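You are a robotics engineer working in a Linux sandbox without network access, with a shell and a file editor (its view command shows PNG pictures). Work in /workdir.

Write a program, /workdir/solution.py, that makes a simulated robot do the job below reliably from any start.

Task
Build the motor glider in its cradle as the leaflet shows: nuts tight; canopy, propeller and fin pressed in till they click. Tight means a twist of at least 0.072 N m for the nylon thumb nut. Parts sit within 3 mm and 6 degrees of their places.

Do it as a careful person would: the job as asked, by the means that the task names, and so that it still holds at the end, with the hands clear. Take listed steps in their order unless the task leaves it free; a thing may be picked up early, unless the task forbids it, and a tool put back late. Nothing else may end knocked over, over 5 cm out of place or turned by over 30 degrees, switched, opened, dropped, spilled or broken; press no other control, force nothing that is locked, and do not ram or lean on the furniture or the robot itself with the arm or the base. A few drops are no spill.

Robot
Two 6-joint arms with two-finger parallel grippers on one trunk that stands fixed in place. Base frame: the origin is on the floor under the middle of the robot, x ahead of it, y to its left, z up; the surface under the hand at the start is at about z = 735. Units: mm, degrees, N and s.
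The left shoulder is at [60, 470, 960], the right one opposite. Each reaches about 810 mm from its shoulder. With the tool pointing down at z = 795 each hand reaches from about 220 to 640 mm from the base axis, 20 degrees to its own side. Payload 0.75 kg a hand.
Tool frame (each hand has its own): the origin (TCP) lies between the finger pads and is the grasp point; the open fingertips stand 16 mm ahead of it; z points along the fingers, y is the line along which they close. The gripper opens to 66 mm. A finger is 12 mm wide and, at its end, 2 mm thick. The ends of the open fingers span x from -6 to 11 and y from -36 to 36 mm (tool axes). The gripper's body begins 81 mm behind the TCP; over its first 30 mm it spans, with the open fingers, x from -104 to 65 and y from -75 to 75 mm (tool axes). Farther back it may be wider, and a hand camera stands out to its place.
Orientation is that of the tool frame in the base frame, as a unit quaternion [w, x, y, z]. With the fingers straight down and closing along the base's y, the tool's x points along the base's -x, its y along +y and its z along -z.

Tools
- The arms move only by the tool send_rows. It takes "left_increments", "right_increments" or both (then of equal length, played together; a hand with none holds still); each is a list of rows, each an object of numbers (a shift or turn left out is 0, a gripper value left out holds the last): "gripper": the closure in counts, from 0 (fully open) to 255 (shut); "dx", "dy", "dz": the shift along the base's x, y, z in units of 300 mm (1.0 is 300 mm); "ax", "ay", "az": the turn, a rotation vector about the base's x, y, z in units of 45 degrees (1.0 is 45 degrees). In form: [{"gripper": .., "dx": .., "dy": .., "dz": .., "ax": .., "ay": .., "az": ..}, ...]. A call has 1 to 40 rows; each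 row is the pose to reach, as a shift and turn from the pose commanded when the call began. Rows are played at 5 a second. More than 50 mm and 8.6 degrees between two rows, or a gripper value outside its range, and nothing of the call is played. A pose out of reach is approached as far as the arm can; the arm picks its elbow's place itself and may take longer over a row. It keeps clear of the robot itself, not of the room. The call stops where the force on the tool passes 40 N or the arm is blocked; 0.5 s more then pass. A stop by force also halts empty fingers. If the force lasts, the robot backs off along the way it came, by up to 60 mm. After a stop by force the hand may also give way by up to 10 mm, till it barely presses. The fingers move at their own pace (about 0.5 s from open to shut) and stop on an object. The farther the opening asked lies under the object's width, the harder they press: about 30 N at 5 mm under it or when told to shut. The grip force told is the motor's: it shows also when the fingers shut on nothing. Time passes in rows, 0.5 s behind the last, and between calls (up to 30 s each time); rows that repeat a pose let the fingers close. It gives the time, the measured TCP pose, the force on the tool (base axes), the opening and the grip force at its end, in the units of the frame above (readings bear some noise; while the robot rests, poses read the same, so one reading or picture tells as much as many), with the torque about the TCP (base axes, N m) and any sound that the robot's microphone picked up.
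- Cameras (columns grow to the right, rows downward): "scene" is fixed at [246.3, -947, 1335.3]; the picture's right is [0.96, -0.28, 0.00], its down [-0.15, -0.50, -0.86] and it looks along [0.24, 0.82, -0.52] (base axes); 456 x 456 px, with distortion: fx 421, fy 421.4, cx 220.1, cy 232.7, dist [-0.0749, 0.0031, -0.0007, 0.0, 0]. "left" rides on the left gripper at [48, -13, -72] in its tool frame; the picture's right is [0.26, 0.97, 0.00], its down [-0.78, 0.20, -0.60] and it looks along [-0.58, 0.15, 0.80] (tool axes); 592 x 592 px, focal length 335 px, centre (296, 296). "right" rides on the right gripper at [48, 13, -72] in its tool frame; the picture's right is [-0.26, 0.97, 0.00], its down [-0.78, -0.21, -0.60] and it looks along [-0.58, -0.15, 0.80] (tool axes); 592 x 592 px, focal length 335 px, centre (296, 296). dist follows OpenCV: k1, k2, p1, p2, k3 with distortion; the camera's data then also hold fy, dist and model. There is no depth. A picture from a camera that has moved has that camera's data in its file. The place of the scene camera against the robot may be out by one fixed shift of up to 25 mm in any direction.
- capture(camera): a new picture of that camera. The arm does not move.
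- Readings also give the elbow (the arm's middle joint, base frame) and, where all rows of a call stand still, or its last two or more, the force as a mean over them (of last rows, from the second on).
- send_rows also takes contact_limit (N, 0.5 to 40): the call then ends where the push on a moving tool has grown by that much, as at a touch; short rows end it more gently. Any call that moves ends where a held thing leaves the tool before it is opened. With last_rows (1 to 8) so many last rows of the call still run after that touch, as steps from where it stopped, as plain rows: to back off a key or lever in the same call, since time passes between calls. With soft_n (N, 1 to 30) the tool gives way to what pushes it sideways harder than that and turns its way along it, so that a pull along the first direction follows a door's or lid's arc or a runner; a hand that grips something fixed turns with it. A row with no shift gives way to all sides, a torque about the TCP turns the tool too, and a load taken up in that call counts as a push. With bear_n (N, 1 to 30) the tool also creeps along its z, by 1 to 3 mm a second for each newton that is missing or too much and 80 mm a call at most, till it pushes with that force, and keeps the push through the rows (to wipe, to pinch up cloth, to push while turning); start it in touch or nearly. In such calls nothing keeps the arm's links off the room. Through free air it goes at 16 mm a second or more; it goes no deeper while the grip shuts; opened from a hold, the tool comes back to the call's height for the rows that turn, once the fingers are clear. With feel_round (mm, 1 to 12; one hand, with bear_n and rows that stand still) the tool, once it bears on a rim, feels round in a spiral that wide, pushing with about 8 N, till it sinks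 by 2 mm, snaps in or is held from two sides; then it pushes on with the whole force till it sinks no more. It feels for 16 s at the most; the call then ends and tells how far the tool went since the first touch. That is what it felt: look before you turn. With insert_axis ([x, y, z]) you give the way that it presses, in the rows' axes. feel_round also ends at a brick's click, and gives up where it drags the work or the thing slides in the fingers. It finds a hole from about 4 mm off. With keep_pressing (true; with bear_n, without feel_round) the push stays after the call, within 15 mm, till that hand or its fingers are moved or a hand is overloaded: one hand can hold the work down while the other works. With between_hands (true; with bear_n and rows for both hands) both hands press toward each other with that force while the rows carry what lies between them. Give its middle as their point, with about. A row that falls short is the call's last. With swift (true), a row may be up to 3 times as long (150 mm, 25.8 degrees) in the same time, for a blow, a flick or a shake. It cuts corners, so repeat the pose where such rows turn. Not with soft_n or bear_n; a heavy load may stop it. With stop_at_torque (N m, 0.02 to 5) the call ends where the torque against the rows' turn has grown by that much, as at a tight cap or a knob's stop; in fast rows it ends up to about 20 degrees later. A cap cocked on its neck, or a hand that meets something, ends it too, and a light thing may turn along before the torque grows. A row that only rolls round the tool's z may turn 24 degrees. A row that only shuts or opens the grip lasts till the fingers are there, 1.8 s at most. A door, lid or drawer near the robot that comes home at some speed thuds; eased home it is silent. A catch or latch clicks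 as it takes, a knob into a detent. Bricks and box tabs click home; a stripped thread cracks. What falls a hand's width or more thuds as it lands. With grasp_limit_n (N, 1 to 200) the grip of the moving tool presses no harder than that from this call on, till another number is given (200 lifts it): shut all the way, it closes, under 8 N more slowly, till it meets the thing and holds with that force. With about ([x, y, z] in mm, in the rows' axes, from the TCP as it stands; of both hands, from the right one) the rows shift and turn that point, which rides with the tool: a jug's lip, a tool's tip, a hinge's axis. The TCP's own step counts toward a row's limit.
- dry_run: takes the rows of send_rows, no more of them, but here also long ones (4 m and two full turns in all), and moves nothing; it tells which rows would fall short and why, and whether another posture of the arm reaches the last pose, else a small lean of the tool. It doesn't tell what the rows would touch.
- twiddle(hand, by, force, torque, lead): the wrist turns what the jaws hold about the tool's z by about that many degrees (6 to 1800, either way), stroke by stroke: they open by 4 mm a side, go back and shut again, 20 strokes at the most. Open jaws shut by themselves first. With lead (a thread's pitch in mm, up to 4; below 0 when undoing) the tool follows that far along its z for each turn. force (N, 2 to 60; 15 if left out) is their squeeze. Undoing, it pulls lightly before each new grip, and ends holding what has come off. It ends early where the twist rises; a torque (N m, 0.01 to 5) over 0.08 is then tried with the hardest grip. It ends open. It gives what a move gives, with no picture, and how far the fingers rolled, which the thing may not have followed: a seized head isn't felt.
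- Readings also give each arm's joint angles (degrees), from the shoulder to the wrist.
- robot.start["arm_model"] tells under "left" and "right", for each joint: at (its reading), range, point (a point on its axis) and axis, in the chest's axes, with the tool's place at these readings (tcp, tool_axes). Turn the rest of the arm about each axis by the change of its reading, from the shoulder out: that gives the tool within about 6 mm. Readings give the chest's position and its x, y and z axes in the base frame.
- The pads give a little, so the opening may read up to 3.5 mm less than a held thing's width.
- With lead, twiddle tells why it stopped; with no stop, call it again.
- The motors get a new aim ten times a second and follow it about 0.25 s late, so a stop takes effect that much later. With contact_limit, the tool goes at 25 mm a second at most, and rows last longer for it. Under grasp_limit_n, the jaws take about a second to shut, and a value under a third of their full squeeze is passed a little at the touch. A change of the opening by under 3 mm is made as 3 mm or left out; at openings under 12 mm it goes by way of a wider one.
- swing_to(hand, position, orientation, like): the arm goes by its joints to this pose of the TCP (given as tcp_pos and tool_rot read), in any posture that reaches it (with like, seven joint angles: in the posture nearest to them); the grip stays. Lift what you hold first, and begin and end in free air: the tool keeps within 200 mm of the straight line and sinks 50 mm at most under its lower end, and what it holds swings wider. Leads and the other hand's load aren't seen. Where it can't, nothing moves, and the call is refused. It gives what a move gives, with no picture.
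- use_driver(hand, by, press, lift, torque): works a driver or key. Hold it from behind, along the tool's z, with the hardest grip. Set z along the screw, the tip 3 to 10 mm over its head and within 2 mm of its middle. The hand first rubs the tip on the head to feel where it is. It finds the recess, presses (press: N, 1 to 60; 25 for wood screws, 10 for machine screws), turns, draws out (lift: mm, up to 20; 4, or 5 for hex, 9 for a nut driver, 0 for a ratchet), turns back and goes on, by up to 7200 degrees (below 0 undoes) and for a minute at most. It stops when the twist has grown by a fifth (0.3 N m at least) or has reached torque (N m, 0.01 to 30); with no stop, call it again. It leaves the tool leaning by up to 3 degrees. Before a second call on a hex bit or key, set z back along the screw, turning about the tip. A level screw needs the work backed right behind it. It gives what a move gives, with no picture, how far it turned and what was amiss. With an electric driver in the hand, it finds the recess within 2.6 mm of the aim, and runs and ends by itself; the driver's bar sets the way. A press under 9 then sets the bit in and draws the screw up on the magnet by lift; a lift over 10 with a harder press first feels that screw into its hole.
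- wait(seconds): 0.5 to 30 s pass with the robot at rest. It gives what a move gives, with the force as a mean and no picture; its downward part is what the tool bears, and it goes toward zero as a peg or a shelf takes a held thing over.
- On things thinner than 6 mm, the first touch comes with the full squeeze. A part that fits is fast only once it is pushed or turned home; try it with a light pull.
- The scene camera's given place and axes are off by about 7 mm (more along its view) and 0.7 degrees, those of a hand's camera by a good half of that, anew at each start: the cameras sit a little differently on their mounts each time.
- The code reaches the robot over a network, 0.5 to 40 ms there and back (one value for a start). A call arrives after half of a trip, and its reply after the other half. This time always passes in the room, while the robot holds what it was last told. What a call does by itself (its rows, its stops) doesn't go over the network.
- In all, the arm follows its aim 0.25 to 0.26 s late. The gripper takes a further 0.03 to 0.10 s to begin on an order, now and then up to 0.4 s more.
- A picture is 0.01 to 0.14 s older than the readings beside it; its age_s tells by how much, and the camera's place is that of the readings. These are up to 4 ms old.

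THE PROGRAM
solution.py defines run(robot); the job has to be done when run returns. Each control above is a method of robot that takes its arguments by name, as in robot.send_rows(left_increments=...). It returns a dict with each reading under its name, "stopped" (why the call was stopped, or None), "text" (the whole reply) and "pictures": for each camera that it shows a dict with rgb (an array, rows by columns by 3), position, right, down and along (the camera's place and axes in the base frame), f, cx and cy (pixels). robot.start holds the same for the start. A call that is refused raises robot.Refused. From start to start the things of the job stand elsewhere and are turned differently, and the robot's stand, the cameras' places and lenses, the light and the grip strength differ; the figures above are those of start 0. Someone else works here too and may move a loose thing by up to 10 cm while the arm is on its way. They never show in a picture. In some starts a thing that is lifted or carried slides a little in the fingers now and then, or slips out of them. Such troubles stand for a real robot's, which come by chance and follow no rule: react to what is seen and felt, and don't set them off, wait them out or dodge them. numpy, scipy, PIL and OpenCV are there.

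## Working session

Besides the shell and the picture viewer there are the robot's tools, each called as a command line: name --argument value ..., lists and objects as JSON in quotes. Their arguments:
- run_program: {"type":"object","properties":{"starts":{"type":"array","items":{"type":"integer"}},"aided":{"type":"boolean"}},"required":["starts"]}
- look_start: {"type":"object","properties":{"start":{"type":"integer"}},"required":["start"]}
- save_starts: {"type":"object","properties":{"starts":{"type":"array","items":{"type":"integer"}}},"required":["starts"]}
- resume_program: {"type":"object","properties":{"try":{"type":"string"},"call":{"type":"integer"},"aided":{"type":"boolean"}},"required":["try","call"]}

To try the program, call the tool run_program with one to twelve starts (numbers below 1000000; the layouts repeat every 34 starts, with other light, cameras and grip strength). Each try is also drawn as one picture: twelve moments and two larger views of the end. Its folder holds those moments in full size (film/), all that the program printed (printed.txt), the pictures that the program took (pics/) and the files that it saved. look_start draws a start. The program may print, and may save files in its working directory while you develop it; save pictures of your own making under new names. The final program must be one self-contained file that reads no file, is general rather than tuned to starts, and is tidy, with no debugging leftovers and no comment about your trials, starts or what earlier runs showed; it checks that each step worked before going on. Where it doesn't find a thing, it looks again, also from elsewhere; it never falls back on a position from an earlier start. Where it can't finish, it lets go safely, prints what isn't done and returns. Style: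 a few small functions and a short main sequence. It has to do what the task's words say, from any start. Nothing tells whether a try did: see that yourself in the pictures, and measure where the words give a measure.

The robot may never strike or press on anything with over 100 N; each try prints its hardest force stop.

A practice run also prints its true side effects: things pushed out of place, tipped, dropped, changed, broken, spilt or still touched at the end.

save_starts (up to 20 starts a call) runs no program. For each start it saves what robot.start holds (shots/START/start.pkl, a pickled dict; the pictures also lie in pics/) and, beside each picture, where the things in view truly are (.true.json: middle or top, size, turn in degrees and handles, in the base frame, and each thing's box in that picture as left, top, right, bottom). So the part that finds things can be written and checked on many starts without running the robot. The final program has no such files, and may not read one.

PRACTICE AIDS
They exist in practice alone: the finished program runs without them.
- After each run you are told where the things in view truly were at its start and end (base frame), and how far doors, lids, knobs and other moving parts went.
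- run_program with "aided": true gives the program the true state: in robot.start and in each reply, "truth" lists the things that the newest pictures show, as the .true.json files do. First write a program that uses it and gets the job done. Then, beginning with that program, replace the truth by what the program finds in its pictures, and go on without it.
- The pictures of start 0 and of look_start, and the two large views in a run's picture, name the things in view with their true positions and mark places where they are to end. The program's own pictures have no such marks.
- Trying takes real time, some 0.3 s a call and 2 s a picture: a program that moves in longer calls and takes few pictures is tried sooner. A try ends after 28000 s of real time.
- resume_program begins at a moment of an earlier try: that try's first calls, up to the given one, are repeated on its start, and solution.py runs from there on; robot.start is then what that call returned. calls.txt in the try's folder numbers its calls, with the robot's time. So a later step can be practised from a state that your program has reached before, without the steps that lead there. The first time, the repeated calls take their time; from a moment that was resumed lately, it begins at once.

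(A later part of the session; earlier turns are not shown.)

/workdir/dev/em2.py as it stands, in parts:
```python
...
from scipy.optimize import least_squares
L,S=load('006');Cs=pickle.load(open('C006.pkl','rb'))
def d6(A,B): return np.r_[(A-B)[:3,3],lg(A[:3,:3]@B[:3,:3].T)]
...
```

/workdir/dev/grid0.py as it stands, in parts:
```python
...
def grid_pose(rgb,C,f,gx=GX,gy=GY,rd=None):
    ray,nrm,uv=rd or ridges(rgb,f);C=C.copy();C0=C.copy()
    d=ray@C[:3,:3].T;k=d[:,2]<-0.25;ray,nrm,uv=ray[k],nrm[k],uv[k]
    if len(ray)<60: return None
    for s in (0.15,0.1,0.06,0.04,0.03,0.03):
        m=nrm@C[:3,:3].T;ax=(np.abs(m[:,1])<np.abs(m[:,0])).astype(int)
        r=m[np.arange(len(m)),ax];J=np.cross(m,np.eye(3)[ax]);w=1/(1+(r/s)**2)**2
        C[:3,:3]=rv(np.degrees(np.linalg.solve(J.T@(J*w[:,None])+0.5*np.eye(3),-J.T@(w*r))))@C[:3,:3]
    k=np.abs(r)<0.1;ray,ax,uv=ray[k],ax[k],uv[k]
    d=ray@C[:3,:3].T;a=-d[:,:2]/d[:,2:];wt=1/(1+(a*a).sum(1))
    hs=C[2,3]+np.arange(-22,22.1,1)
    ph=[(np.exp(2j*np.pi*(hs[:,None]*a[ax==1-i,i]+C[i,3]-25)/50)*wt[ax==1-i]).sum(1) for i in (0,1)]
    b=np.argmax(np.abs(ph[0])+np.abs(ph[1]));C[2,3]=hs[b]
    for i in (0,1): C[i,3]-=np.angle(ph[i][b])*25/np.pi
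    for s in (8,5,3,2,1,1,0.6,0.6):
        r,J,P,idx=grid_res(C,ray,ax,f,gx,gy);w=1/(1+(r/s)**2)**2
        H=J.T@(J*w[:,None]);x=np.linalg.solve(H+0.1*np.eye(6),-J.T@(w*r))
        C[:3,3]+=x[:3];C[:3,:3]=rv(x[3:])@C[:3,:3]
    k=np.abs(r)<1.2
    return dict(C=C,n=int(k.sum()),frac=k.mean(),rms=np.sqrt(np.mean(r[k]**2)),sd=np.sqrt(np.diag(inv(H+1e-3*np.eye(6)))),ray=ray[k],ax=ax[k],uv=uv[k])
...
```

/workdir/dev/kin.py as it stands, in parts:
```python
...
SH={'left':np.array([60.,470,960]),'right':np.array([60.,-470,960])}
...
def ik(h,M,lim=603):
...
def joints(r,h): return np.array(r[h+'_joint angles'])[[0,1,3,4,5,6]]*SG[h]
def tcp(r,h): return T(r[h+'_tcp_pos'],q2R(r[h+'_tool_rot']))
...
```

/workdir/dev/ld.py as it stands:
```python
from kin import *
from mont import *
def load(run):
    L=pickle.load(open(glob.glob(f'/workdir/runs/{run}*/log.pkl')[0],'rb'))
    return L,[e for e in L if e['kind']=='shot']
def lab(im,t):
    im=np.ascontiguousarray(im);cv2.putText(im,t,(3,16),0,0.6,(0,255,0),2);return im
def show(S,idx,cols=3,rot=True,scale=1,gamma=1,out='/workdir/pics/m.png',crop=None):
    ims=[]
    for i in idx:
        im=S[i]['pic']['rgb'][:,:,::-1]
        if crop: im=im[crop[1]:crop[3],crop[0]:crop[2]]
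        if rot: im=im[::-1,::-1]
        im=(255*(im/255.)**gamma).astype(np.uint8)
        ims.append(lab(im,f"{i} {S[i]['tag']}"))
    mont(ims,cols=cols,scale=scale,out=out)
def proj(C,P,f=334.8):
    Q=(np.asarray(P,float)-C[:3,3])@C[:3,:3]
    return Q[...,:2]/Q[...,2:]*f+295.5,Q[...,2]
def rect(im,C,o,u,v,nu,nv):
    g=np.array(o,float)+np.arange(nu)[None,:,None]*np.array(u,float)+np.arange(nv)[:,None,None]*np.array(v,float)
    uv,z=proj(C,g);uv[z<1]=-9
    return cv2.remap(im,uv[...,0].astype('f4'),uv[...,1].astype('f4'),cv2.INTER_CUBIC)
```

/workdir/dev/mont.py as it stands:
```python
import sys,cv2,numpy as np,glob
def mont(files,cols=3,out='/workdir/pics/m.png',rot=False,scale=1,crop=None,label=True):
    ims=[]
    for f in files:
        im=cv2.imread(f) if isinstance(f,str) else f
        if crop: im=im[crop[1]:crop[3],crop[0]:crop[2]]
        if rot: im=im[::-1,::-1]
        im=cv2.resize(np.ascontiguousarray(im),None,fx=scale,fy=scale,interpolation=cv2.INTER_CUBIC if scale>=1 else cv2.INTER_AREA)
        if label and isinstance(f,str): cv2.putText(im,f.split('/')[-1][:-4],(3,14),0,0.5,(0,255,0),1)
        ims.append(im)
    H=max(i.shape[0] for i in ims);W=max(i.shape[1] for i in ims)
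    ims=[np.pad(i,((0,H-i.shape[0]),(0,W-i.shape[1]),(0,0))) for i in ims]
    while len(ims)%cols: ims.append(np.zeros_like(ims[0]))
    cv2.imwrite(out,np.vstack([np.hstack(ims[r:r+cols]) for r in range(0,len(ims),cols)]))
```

run_program --starts '[6,2,7]' --aided true

```text
start 6: the program ran to its end; ended at 64 s after 55 calls; force stops 0; side effects: none; picture: runs/007_start6/film.png
truly, at the start (base frame, mm): slim battery middle [423.0, 212.0, 757.0], turned -67.0 degrees; glider receiver middle [529.0, 69.0, 757.0], turned -49.0 degrees; tail servo middle [407.0, -199.0, 760.0], turned -68.0 degrees; tail servo middle [312.0, -448.0, 760.0], turned 48.0 degrees; glider wing middle [340.0, -70.0, 769.0], turned 0.0 degrees; glider tailplane middle [475.0, -354.0, 759.0], turned -90.0 degrees; glider canopy middle [519.0, 189.0, 759.0], turned 94.0 degrees; nylon thumb nut middle [557.0, 301.0, 753.0], turned -88.0 degrees; glider fin middle [555.0, -458.0, 789.0], turned -90.0 degrees; glider propeller middle [457.0, 311.0, 768.0], turned -180.0 degrees; glider fuselage middle [470.0, -74.0, 815.0], turned -90.0 degrees; blue project board middle [455.0, -70.0, 771.0], turned -90.0 degrees
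truly, at the end (base frame, mm): slim battery middle [423.0, 212.0, 757.0], turned -67.0 degrees; glider receiver middle [529.0, 69.0, 757.0], turned -49.0 degrees; tail servo middle [407.0, -199.0, 760.0], turned -68.0 degrees; tail servo middle [312.0, -448.0, 760.0], turned 48.0 degrees; glider wing middle [340.0, -70.0, 769.0], turned 0.0 degrees; glider tailplane middle [475.0, -354.0, 759.0], turned -90.0 degrees; glider canopy middle [519.0, 189.0, 759.0], turned 94.0 degrees; nylon thumb nut middle [557.0, 301.0, 753.0], turned -88.0 degrees; glider fin middle [555.0, -458.0, 789.0], turned -90.0 degrees; glider propeller middle [457.0, 311.0, 768.0], turned -180.0 degrees; glider fuselage middle [470.0, -74.0, 815.0], turned -90.0 degrees; blue project board middle [455.0, -70.0, 771.0], turned -90.0 degrees; carbon arm middle [199.0, 634.0, 952.0], turned 3.0 degrees; racing drone middle [408.0, 731.0, 963.0], turned -2.0 degrees
t0 1798361090.44276
no view can 0 35
no view can -90 40
no view can 0 80
no view can 90 45
no view servo 30 35
per call 1.3314409322208829
t1 1798361208.0177884 117.57502865791321

start 2: the program ran to its end; ended at 66 s after 55 calls; force stops 0; side effects: none; picture: runs/007_start2/film.png
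truly, at the start (base frame, mm): slim battery middle [465.0, 162.0, 757.0], turned -52.0 degrees; glider receiver middle [597.0, 331.0, 757.0], turned -3.0 degrees; tail servo middle [318.0, -300.0, 760.0], turned 7.0 degrees; tail servo middle [492.0, -206.0, 760.0], turned 156.0 degrees; glider wing middle [390.0, -70.0, 769.0], turned 0.0 degrees; glider tailplane middle [525.0, -354.0, 759.0], turned -90.0 degrees; glider canopy middle [571.0, 193.0, 759.0], turned 167.0 degrees; nylon thumb nut middle [553.0, 369.0, 753.0], turned 5.0 degrees; nylon thumb nut middle [576.0, -409.0, 753.0], turned 80.0 degrees; glider fin middle [605.0, -458.0, 789.0], turned -90.0 degrees; glider propeller middle [507.0, 311.0, 768.0], turned -180.0 degrees; glider fuselage middle [520.0, -74.0, 815.0], turned -90.0 degrees; blue project board middle [505.0, -70.0, 771.0], turned -90.0 degrees
truly, at the end (base frame, mm): slim battery middle [465.0, 162.0, 757.0], turned -52.0 degrees; glider receiver middle [597.0, 331.0, 757.0], turned -3.0 degrees; tail servo middle [318.0, -300.0, 760.0], turned 7.0 degrees; tail servo middle [492.0, -206.0, 760.0], turned 156.0 degrees; glider wing middle [390.0, -70.0, 769.0], turned 0.0 degrees; glider tailplane middle [525.0, -354.0, 759.0], turned -90.0 degrees; glider canopy middle [571.0, 193.0, 759.0], turned 167.0 degrees; nylon thumb nut middle [553.0, 369.0, 753.0], turned 5.0 degrees; nylon thumb nut middle [576.0, -409.0, 753.0], turned 80.0 degrees; glider fin middle [605.0, -458.0, 789.0], turned -90.0 degrees; glider propeller middle [507.0, 311.0, 768.0], turned -180.0 degrees; glider fuselage middle [520.0, -74.0, 815.0], turned -90.0 degrees; blue project board middle [505.0, -70.0, 771.0], turned -90.0 degrees; racing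 drone middle [458.0, 731.0, 963.0], turned -2.0 degrees; drone prop middle [113.0, 668.0, 953.0], turned 8.0 degrees
t0 1798361090.4423912
no view can 0 35
no view can -90 40
no view can 0 80
no view can 90 45
no view servo 30 35
per call 1.3304984900686476
t1 1798361207.1277533 116.68536281585693

start 7: the program ran to its end; ended at 63 s after 57 calls; force stops 0; side effects: none; picture: runs/007_start7/film.png
truly, at the start (base frame, mm): slim battery middle [469.0, 41.0, 757.0], turned -103.0 degrees; glider receiver middle [564.0, 410.0, 757.0], turned 140.0 degrees; tail servo middle [399.0, -322.0, 760.0], turned 123.0 degrees; tail servo middle [420.0, -411.0, 760.0], turned -13.0 degrees; glider wing middle [390.0, -20.0, 769.0], turned 0.0 degrees; glider tailplane middle [525.0, -304.0, 759.0], turned -90.0 degrees; glider canopy middle [571.0, 259.0, 759.0], turned -141.0 degrees; nylon thumb nut middle [662.0, 352.0, 753.0], turned 113.0 degrees; nylon thumb nut middle [593.0, -69.0, 753.0], turned -76.0 degrees; glider fin middle [605.0, -408.0, 789.0], turned -90.0 degrees; glider propeller middle [507.0, 361.0, 768.0], turned -180.0 degrees; glider fuselage middle [520.0, -24.0, 815.0], turned -90.0 degrees; blue project board middle [505.0, -20.0, 771.0], turned -90.0 degrees
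truly, at the end (base frame, mm): slim battery middle [469.0, 41.0, 757.0], turned -103.0 degrees; glider receiver middle [564.0, 410.0, 757.0], turned 140.0 degrees; tail servo middle [399.0, -322.0, 760.0], turned 123.0 degrees; tail servo middle [420.0, -411.0, 760.0], turned -13.0 degrees; glider wing middle [390.0, -20.0, 769.0], turned 0.0 degrees; glider tailplane middle [525.0, -304.0, 759.0], turned -90.0 degrees; glider canopy middle [571.0, 259.0, 759.0], turned -141.0 degrees; nylon thumb nut middle [662.0, 352.0, 753.0], turned 113.0 degrees; nylon thumb nut middle [593.0, -69.0, 753.0], turned -76.0 degrees; glider fin middle [605.0, -408.0, 789.0], turned -90.0 degrees; glider propeller middle [507.0, 361.0, 768.0], turned -180.0 degrees; glider fuselage middle [520.0, -24.0, 815.0], turned -90.0 degrees; blue project board middle [505.0, -20.0, 771.0], turned -90.0 degrees; racing drone middle [458.0, 781.0, 963.0], turned -2.0 degrees
t0 1798361092.7430346
no view can 0 35
no view can -90 40
no view can 0 80
no view can 90 45
per call 1.2825401822725933
t1 1798361206.11175 113.36871600151062
```

```bash
cd /workdir; ls runs; grep -H -E "^t[01]|per call" runs/00[789]*/printed.txt
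```

```text
003_start9
004_start0
005_start0
006_start0
007_start2
007_start6
007_start7
runs/007_start2/printed.txt:t0 1798361090.4423912
runs/007_start2/printed.txt:per call 1.3304984900686476
runs/007_start2/printed.txt:t1 1798361207.1277533 116.68536281585693
runs/007_start6/printed.txt:t0 1798361090.44276
runs/007_start6/printed.txt:per call 1.3314409322208829
runs/007_start6/printed.txt:t1 1798361208.0177884 117.57502865791321
runs/007_start7/printed.txt:t0 1798361092.7430346
runs/007_start7/printed.txt:per call 1.2825401822725933
runs/007_start7/printed.txt:t1 1798361206.11175 113.36871600151062
```

```bash
cd /workdir/dev; cat > fr.py <<'E'
from ld import *
from PIL import Image,ImageDraw
def plot(series,out='/workdir/pics/m.png',cols=3,W=520,H=300):
    im=Image.new('RGB',(W*cols,H*((len(series)+cols-1)//cols)),'white');d=ImageDraw.Draw(im)
    for k,(name,curves) in enumerate(series):
        ox,oy=(k%cols)*W,(k//cols)*H
        xs=np.concatenate([c[0] for c in curves]);ys=np.concatenate([c[1] for c in curves])
        fx=lambda x:ox+40+(x-xs.min())/(np.ptp(xs)+1e-9)*(W-60);fy=lambda y:oy+H-25-(y-ys.min())/(np.ptp(ys)+1e-9)*(H-45)
        d.text((ox+40,oy+3),name,fill='black')
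        for t in np.linspace(ys.min(),ys.max(),5): d.text((ox+2,fy(t)-5),'%.2f'%t,fill='black');d.line([fx(xs.min()),fy(t),fx(xs.max()),fy(t)],fill='#ddd')
        for t in np.linspace(xs.min(),xs.max(),5): d.text((fx(t)-10,oy+H-20),'%.1f'%t,fill='black')
        for c,col in zip(curves,['red','blue','green','orange','purple','black']*3):
            pts=[(fx(x),fy(y)) for x,y in zip(*c)];d.line(pts,fill=col)
            for x,y in pts: d.ellipse([x-1.5,y-1.5,x+1.5,y+1.5],fill=col)
    im.save(out)
if __name__=='__main__':
  cur=[[] for _ in range(6)]
  for run in ('007_start2','007_start6','007_start7'):
    L,S=load(run);E=[e for e in L if e.get('tag')=='tri' or e['kind']=='wait']
    qc=np.array([ik('right',e['cmd'],606) for e in E]);q=np.array([joints(e['r'],'right') for e in E])
    print(qc[0],[e['r']['time'] for e in E[:3]],[e['r']['right_tcp_pos'] for e in E[-4:]])
    for j in range(6): cur[j].append((qc[:,j]-qc[0,j],q[:,j]-qc[0,j]))
  plot([('joint %d read vs cmd'%j,cur[j]) for j in range(6)])
E
python3 fr.py
```

```text
[ 33.12  25.98  85.66   3.79  53.73 -13.73] [32.2, 33.0, 33.7] [[464.0, -180.0, 892.3], [463.6, -179.9, 892.5], [463.4, -179.8, 892.7], [463.2, -179.6, 892.9]]
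[36.83 18.84 97.19  2.79 49.14 -9.72] [31.0, 31.7, 32.5] [[423.3, -179.5, 903.0], [422.1, -179.4, 903.4], [421.8, -179.4, 903.5], [421.4, -179.3, 903.6]]
[ 33.12  25.98  85.66   3.79  53.73 -13.73] [31.1, 31.8, 32.5] [[463.9, -180.1, 892.5], [463.2, -179.9, 892.8], [462.9, -179.8, 893.0], [462.6, -179.8, 893.3]]
```

View /workdir/pics/m.png

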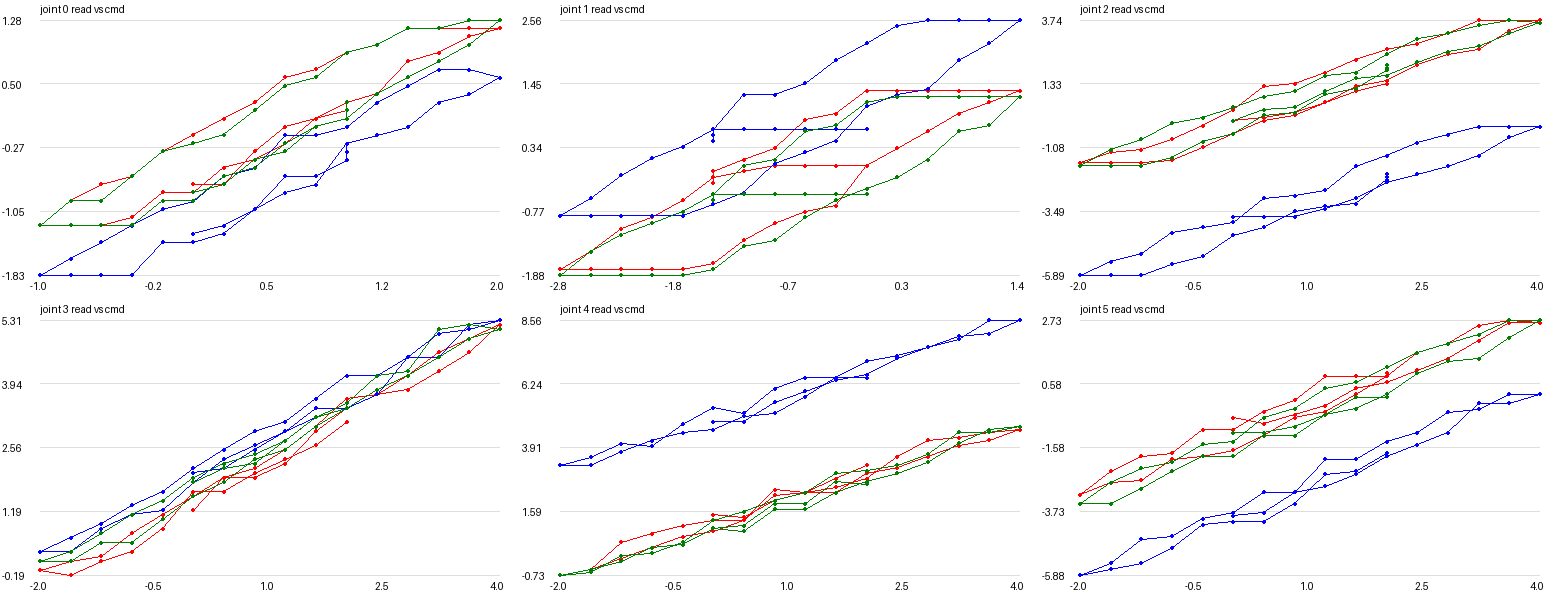

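```bash
cd /workdir/dev; cat > fr2.py <<'E'
from ld import *
L,S=load('007_start7');E=[e for e in L if e.get('tag')=='tri' or e['kind']=='wait']
q0=ik('right',E[0]['cmd'],606)
for e in E[:30]:
    r=e['r'];el=np.array(r['right_elbow'])-SH['right']
    a=np.degrees(np.arctan2(el[1],el[0]));b=np.degrees(np.arctan2(np.hypot(*el[:2]),el[2])-np.arctan2(59.55,300))
    print((ik('right',e['cmd'],606)-q0).round(1)[[0,1,2]],'%.2f %.2f'%(a-q0[0],b-q0[1]),(ik('right',tcp(r,'right'),606)-q0).round(2),(joints(r,'right')-q0).round(1),r['right_wrist_force'])
L,S=load('007_start6')
for e in L:
    if e['kind']=='move' and e['h']=='right' and e.get('tag')!='tri': print((tcp(e['r'],'right')-e['cmd'])[:3,3],[k for k in e['r'] if 'right ' in k])
E
python3 fr2.py
```

```text
[0. 0. 0.] -0.84 -0.38 [-0.79 -0.53 -0.02  1.73  0.81 -1.01] [-0.8 -0.5 -0.1  1.8  1.  -1.1] [-0.3, 0.4, 0.6]
[ 0.2 -0.3  0.4] -0.68 -0.52 [-0.71 -0.56  0.45  2.07  0.68 -1.13] [-0.7 -0.5  0.3  2.1  0.9 -1.1] [1.1, -0.1, 0.3]
[ 0.4 -0.6  0.8] -0.40 -0.41 [-0.39 -0.46  0.35  2.13  1.67 -0.74] [-0.4 -0.5  0.4  2.2  1.7 -0.9] [0.4, -0.1, 1.2]
[ 0.6 -0.8  1.2] -0.40 -0.41 [-0.34 -0.52  1.12  2.89  1.54 -0.58] [-0.3 -0.5  1.   2.7  1.7 -0.5] [1.6, 1.5, 0.0]
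[ 0.8 -1.1  1.6] 0.07 -0.46 [-0.04 -0.53  1.6   3.15  2.26 -0.08] [-0.  -0.5  1.5  3.2  2.3 -0.3] [1.6, 0.6, -0.5]
[ 1.  -1.4  2. ] 0.07 -0.46 [ 0.12 -0.5   1.62  3.43  2.59  0.32] [ 0.1 -0.5  1.6  3.4  2.7  0.2] [3.3, 1.6, -0.9]
[ 1.2 -1.7  2.4] 0.39 -0.84 [ 0.4  -0.8   2.17  3.86  2.9   0.91] [ 0.4 -0.8  2.1  3.8  3.   0.9] [2.6, 1.9, -1.0]
[ 1.4 -2.   2.8] 0.53 -1.11 [ 0.51 -0.97  2.58  4.2   3.29  1.28] [ 0.6 -1.   2.5  4.1  3.4  1.3] [3.4, 2.3, -0.2]
[ 1.6 -2.2  3.2] 0.75 -1.23 [ 0.76 -1.14  2.72  4.56  4.04  1.4 ] [ 0.8 -1.2  2.7  4.5  4.1  1.4] [2.3, 1.7, -1.0]
[ 1.8 -2.5  3.6] 0.86 -1.43 [ 1.01 -1.52  3.23  4.89  4.59  2.16] [ 1.  -1.5  3.2  4.9  4.6  2.1] [1.7, 1.3, -0.5]
[ 2.  -2.8  4. ] 1.29 -1.81 [ 1.24 -1.87  3.62  5.12  4.67  2.8 ] [ 1.3 -1.9  3.6  5.1  4.7  2.7] [2.9, 1.0, -0.8]
[ 1.8 -2.5  3.6] 1.22 -1.87 [ 1.22 -1.85  3.6   5.27  4.64  2.66] [ 1.3 -1.9  3.7  5.2  4.5  2.7] [1.1, 1.8, -1.2]
[ 1.6 -2.2  3.2] 1.22 -1.87 [ 1.18 -1.9   3.56  5.23  4.44  2.16] [ 1.2 -1.9  3.5  5.1  4.5  2.2] [-1.1, -1.4, -0.7]
[ 1.4 -2.   2.8] 1.22 -1.87 [ 1.19 -1.91  3.23  4.26  3.8   1.83] [ 1.2 -1.9  3.2  4.2  3.7  1.9] [-1.7, -1.0, 0.1]
[ 1.2 -1.7  2.4] 0.99 -2.00 [ 0.97 -1.93  3.09  4.    3.23  1.71] [ 1.  -1.9  3.   4.1  3.3  1.6] [-2.0, -0.4, 0.4]
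[ 1.  -1.4  2. ] 0.82 -1.74 [ 0.81 -1.79  2.47  3.66  3.    1.06] [ 0.9 -1.8  2.4  3.5  3.1  1.1] [-2.3, -1.1, -0.2]
[ 0.8 -1.1  1.6] 0.53 -1.39 [ 0.59 -1.39  1.75  3.23  2.97  0.69] [ 0.6 -1.4  1.7  3.2  3.   0.6] [-1.7, -0.6, 1.2]
[ 0.6 -0.8  1.2] 0.30 -1.26 [ 0.44 -1.24  1.65  2.78  2.31  0.45] [ 0.5 -1.3  1.6  2.7  2.3  0.4] [-2.5, -1.3, 0.3]
[ 0.4 -0.6  0.8] 0.12 -0.94 [ 0.15 -0.85  0.96  2.39  2.17 -0.26] [ 0.2 -0.9  1.   2.4  2.  -0.3] [-2.6, -2.2, 0.4]
[ 0.2 -0.3  0.4] -0.22 -0.67 [-0.11 -0.72  0.99  2.38  1.36 -0.72] [-0.1 -0.6  0.8  2.2  1.6 -0.6] [-1.8, -1.2, 0.5]
[0. 0. 0.] -0.12 -0.35 [-0.3  -0.36  0.38  2.04  1.25 -1.52] [-0.2 -0.4  0.4  1.9  1.3 -1.4] [-1.4, -2.0, -0.1]
[-0.2  0.3 -0.4] -0.29 -0.10 [-0.36 -0.18  0.08  1.37  0.41 -1.48] [-0.3 -0.2  0.   1.4  0.5 -1.5] [-2.6, -2.3, -0.7]
[-0.4  0.6 -0.8] -0.48 0.15 [-0.58  0.12 -0.1   1.15 -0.09 -1.99] [-0.6  0.1 -0.2  1.1  0.1 -2.1] [-2.7, -1.8, 0.5]
[-0.6  0.8 -1.2] -0.93 0.63 [-0.92  0.52 -0.71  0.79 -0.17 -2.19] [-0.9  0.6 -0.8  0.7 -0.  -2.3] [-1.7, -2.5, -0.2]
[-0.8  1.1 -1.6] -0.90 0.73 [-0.95  0.72 -1.12  0.21 -0.68 -2.62] [-0.9  0.7 -1.2  0.3 -0.6 -2.8] [-1.3, -0.6, 0.9]
[-1.   1.4 -2. ] -1.30 1.09 [-1.2   1.15 -1.73  0.08 -0.76 -3.52] [-1.2  1.2 -1.8  0.1 -0.7 -3.5] [-2.6, -2.1, 0.5]
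[-0.8  1.1 -1.6] -1.30 1.09 [-1.21  1.18 -1.79  0.11 -0.51 -3.54] [-1.2  1.2 -1.8  0.1 -0.5 -3.5] [-1.3, -0.6, -0.3]
[-0.6  0.8 -1.2] -1.30 1.09 [-1.24  1.18 -1.69  0.61 -0.34 -3.04] [-1.2  1.2 -1.8  0.5 -0.2 -3. ] [2.0, 0.3, 0.2]
[-0.4  0.6 -0.8] -1.05 1.18 [-1.22  1.22 -1.48  0.63  0.29 -2.34] [-1.2  1.2 -1.5  0.5  0.3 -2.4] [1.2, 0.5, 0.3]
[-0.2  0.3 -0.4] -1.05 1.18 [-0.98  1.17 -0.76  1.06  0.24 -1.93] [-0.9  1.2 -0.9  1.   0.4 -1.9] [2.2, 1.7, -0.1]
[-0.6  0.4  2.4] ["right joints allow a turn about the tool's z of"]
[ 8.87  2.64 18.26] ['right hand out of reach, approached as far as the arm can', "right joints allow a turn about the tool's z of"]
[ 3.4   4.91 15.07] ["right joints allow a turn about the tool's z of"]
[ 4.89  0.8  16.7 ] ["right joints allow a turn about the tool's z of"]
[5.49 2.   9.3 ] ["right joints allow a turn about the tool's z of"]
[ 6.2 -1.4 11.7] ["right joints allow a turn about the tool's z of"]
```

```bash
cd /workdir/dev
cat > meas.py <<'E'
from ld import *
L,S=load('006');Cs=pickle.load(open('C006.pkl','rb'))
def sweep(ids,x0,x1,y0,y1,zs,res=0.3):
    out=[]
    for z in zs:
        A=[]
        for i in ids:
            r=rect(S[i]['pic']['rgb'],Cs[i],(x1,y1,z),(0,-res,0),(-res,0,0),int((y1-y0)/res),int((x1-x0)/res)).astype('f4').mean(2)
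            r=cv2.GaussianBlur(r,(0,0),1.5);g=np.hypot(*np.gradient(r));g-=g.mean();A.append(g.ravel()/np.linalg.norm(g))
        A=np.array(A);out.append(((A@A.T).sum()-len(A))/len(A)/(len(A)-1))
    out=np.array(out);return zs[out.argmax()].round(2),out.max().round(2)
def view(ids,o,u,v,ru,rv_,res=0.15,tick=10,gam=1,S=S,Cs=Cs,med=True):
    # plane through o, axes u (range ru, to the right) and v (range rv_, downward); ranges may be descending
    su,sv=np.sign(ru[1]-ru[0]),np.sign(rv_[1]-rv_[0]);nu,nv=int(abs(ru[1]-ru[0])/res),int(abs(rv_[1]-rv_[0])/res)
    u,v=np.array(u,float),np.array(v,float)
    A=[rect(S[i]['pic']['rgb'],Cs[i],np.array(o)+u*ru[0]+v*rv_[0],u*su*res,v*sv*res,nu,nv) for i in ids]
    im=(255*((np.median(A,0) if med else np.mean(A,0))/255)**gam).astype('u1')[:,:,::-1].copy()
    for t in np.arange(np.ceil(min(ru)),max(ru)):
        x=int(round((t-ru[0])*su/res))
        if t%tick==0:
            cv2.putText(im,'%d'%t,(x+2,22),0,0.42,(0,255,255),1);im[::6,min(x,nu-1)]=(0,255,0)
    for t in np.arange(np.ceil(min(rv_)),max(rv_)):
        y=int(round((t-rv_[0])*sv/res))
        if t%tick==0:
            cv2.putText(im,'%d'%t,(2,y-2),0,0.42,(0,255,255),1);im[min(y,nv-1),::6]=(0,255,0)
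    return im
def top(ids,z,xr,yr,**k): return view(ids,(15,0,z),(0,1,0),(1,0,0),yr,xr,**k)
def side(ids,x,yr,zr,**k): return view(ids,(x,0,0),(0,1,0),(0,0,1),yr,zr,**k)
def stack(ims,out='/workdir/pics/m.png'): mont(ims,cols=1,out=out) if 0 else cv2.imwrite(out,np.vstack([np.pad(i,((0,4),(0,max(j.shape[1] for j in ims)-i.shape[1]),(0,0))) for i in ims]))
def row(ims): return np.hstack([np.pad(i,((0,max(j.shape[0] for j in ims)-i.shape[0]),(0,4),(0,0))) for i in ims])
if __name__=='__main__':
    zs=np.arange(50,95,.25)
    print('front deck',sweep([19,20,22,23],2,28,80,165,zs))
    print('rear deck',sweep([48,50,51,52],4,26,-80,-15,zs))
    print('tail deck',sweep([53,54,55,56],8,22,-190,-155,zs))
    zs=np.arange(5,35,.25)
    print('tailplane',sweep([58,59,60,61],10,30,-310,-258,zs))
    print('wing',sweep([43,44,45,46],-150,-85,-9,9,zs))
E
python3 meas.py
```

```text
front deck (np.float64(64.5), np.float32(0.92))
rear deck (np.float64(64.5), np.float32(0.87))
tail deck (np.float64(64.5), np.float32(0.94))
tailplane (np.float64(15.25), np.float32(0.96))
wing (np.float64(21.0), np.float32(0.95))
```

```bash
cd /workdir/dev; python3 -c "
from meas import *
stack([top([19,20,22,23],64.5,(30,-30),(215,50),res=0.1),top([47,50,51,52],64.5,(28,-28),(30,-135),res=0.1),row([top([53,54,55,56],64.5,(22,-22),(-125,-225),res=0.1),top([22,47,48,52],80,(25,-25),(95,-5),res=0.16)])])
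"
```

```text
(no output)
```

View /workdir/pics/m.png

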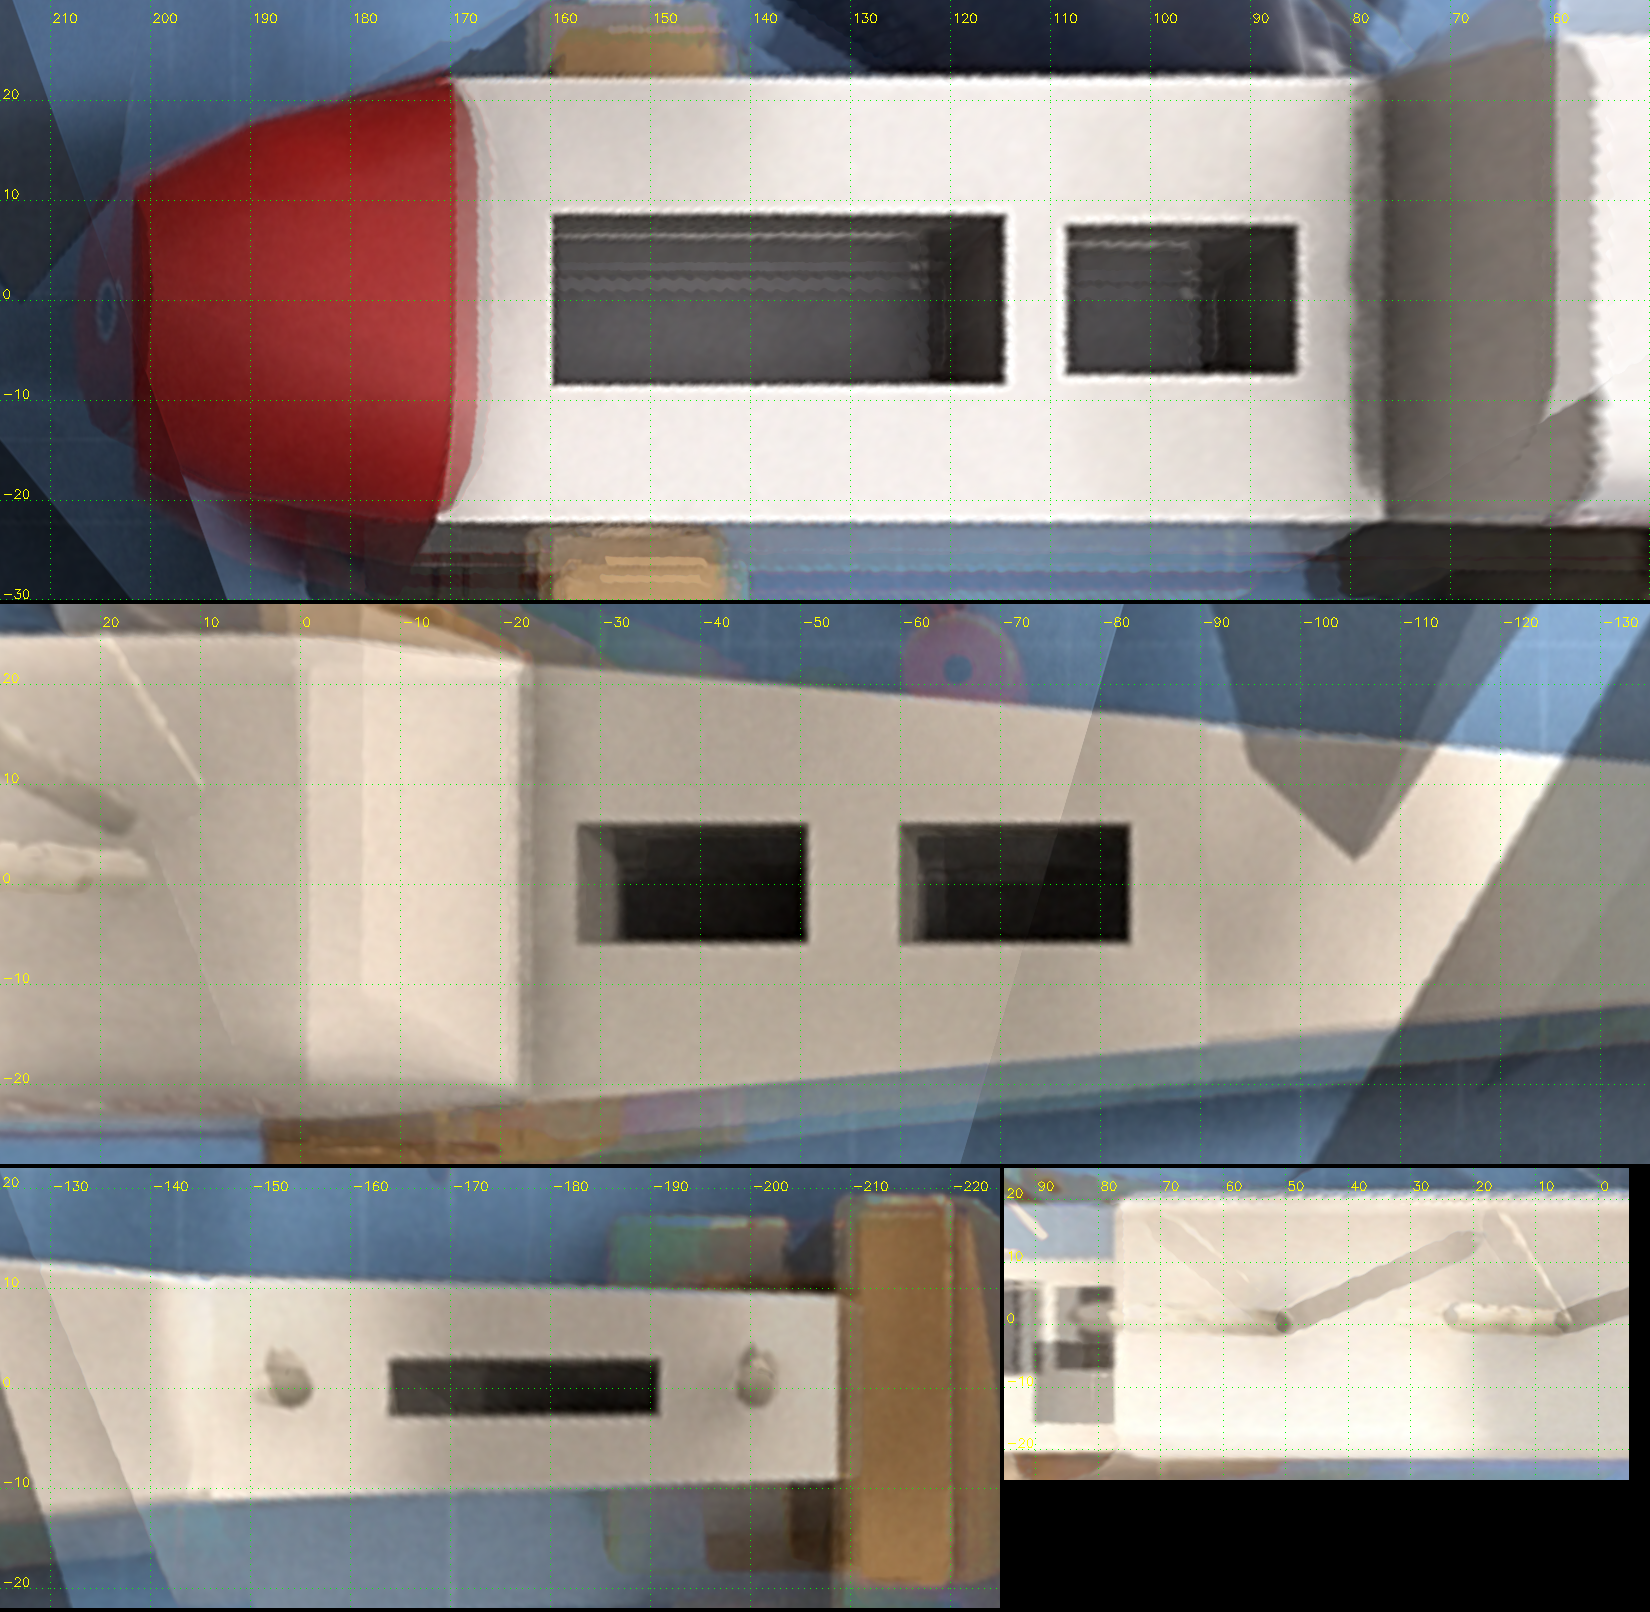

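```bash
cd /workdir/dev; python3 -c "
from meas import *
a=row([side([21],15,(90,20),(110,60),res=0.14,tick=5),side([49],15,(30,-30),(110,60),res=0.14,tick=5),side([56],15,(-145,-215),(80,45),res=0.14,tick=5)])
b=side([21],-7,(210,20),(90,20),res=0.2);c=side([49],-7,(40,-90),(90,20),res=0.2)
print([ (y,sweep.__name__) for y in ()])
d=row([view([24,25,26],(15,y,0),(1,0,0),(0,0,1),(25,-25),(75,30),res=0.14,tick=5,med=False,gam=.7) for y in (196,199,202)]+[side([28],2,(410,350),(45,0),res=0.14,tick=5)])
stack([a,row([b,c]),d])
"
```

```text
[]
```

View /workdir/pics/m.png

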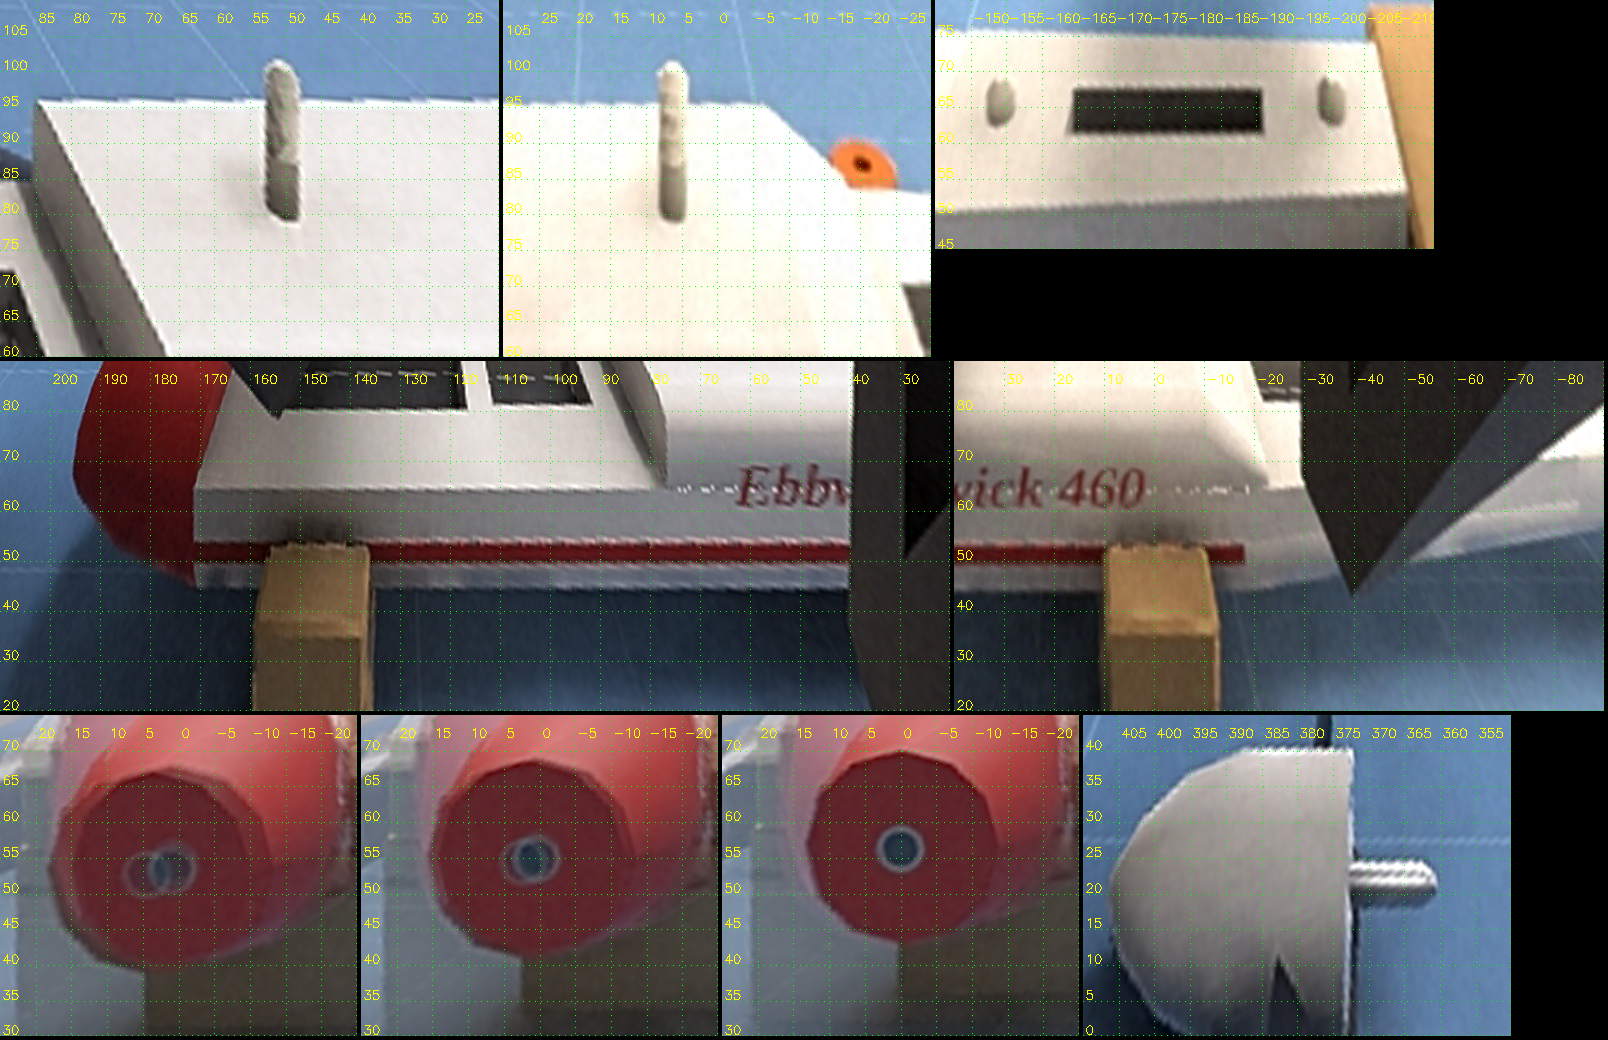

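```bash
cd /workdir/dev; python3 -c "
from meas import *
def edge(i,o,u,v):
    r=rect(S[i]['pic']['rgb'],Cs[i],np.array(o)-8*np.array(u)-15*np.array(v),np.array(u)*.05,np.array(v),320,30).astype('f4').mean(0)
    if r.min()<5: return None
    s=r[:,0]-r[:,2];g=np.gradient(cv2.GaussianBlur(s[None],(0,0),6)[0]);k=g.argmax()
    return round(k*.05-8,2) if g[k]>1.5 and s[5]<-25 else None
for name,os_,u,v in (('+y',[(x,450,0) for x in (-100,0,100)],(0,1,0),(1,0,0)),('-y',[(x,-450,0) for x in (-150,-100,0,100)],(0,-1,0),(1,0,0)),('+x',[(195,y,0) for y in (-300,-100,100,300,400)],(1,0,0),(0,1,0)),('-x',[(-195,y,0) for y in (-400,-300,-100,100,300)],(-1,0,0),(0,1,0))):
    v_=[e for i in Cs for o in os_ if np.linalg.norm(Cs[i][:3,3]-o)<260 and (e:=edge(i,o,u,v)) is not None]
    print(name,np.array(v_))
"
```

```text
+y [0.45 0.45 0.3  0.3  0.4  0.45 0.35 0.4  0.4  0.4  0.4  0.4  0.25 0.25]
-y [0.45 0.5  0.3  0.15 0.4  0.75 0.35 0.4  0.45 0.5  0.4 ]
+x [-1.45 -1.35 -1.5 ]
-x [-1.5  -1.5  -1.65 -1.5  -1.7  -1.5  -1.55 -1.5  -1.65 -1.45 -1.6  -1.45 -1.4  -1.45 -1.55 -1.5  -1.6  -1.4 ]
```

```bash
cd /workdir/dev
python3 - <<'E'
import pickle
C=pickle.load(open('C006.pkl','rb'))
for c in C.values(): c[:3,3]*=0.9924
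pickle.dump(C,open('C006.pkl','wb'))
E
sed -i 's/^GX=np.arange.*/GX=(np.arange(-175,176,50.)+[1.41,1.01,.54,-.03,-.02,-.5,-.95,-1.45])*.9924;GY=(np.arange(-425,426,50.)+[-.39,-.24,-.08,.19,.2,-.48,-.33,-.19,-.08,.17,.3,.4,.49,.5,-.09,.02,.12,.3])*.9924/; s/hs\[:,None\]\*a\[ax==1-i,i\]+C\[i,3\]-25)\/50/hs[:,None]*a[ax==1-i,i]+C[i,3]-SP[i]\/2)\/SP[i]/; s/np.angle(ph\[i\]\[b\])\*25/np.angle(ph[i][b])*SP[i]\/2/' grid0.py; sed -i '2a SP=(49.21,49.65)' grid0.py
python3 -c "
from meas import *
a=view([58,59,60,61],(20,-284,15),(1,0,0),(0,1,0),(-95,95),(35,-35),res=0.18)
b=row([side([63],97.5,(-345,-430),(95,-5),res=0.18)])
w=view([43,44,45,46],(-115,0,20.8),(0,1,0),(1,0,0),(30,-30),(45,-45),res=0.15)
w2=view([42,45,46],(-115,0,20),(0,1,0),(1,0,0),(0,-240),(50,-50),res=0.2)
w3=view([40],(-115,0,22),(0,1,0),(1,0,0),(240,100),(50,-50),res=0.2)
stack([row([a,b]),row([w,w2])])
"
```

```text
(no output)
```

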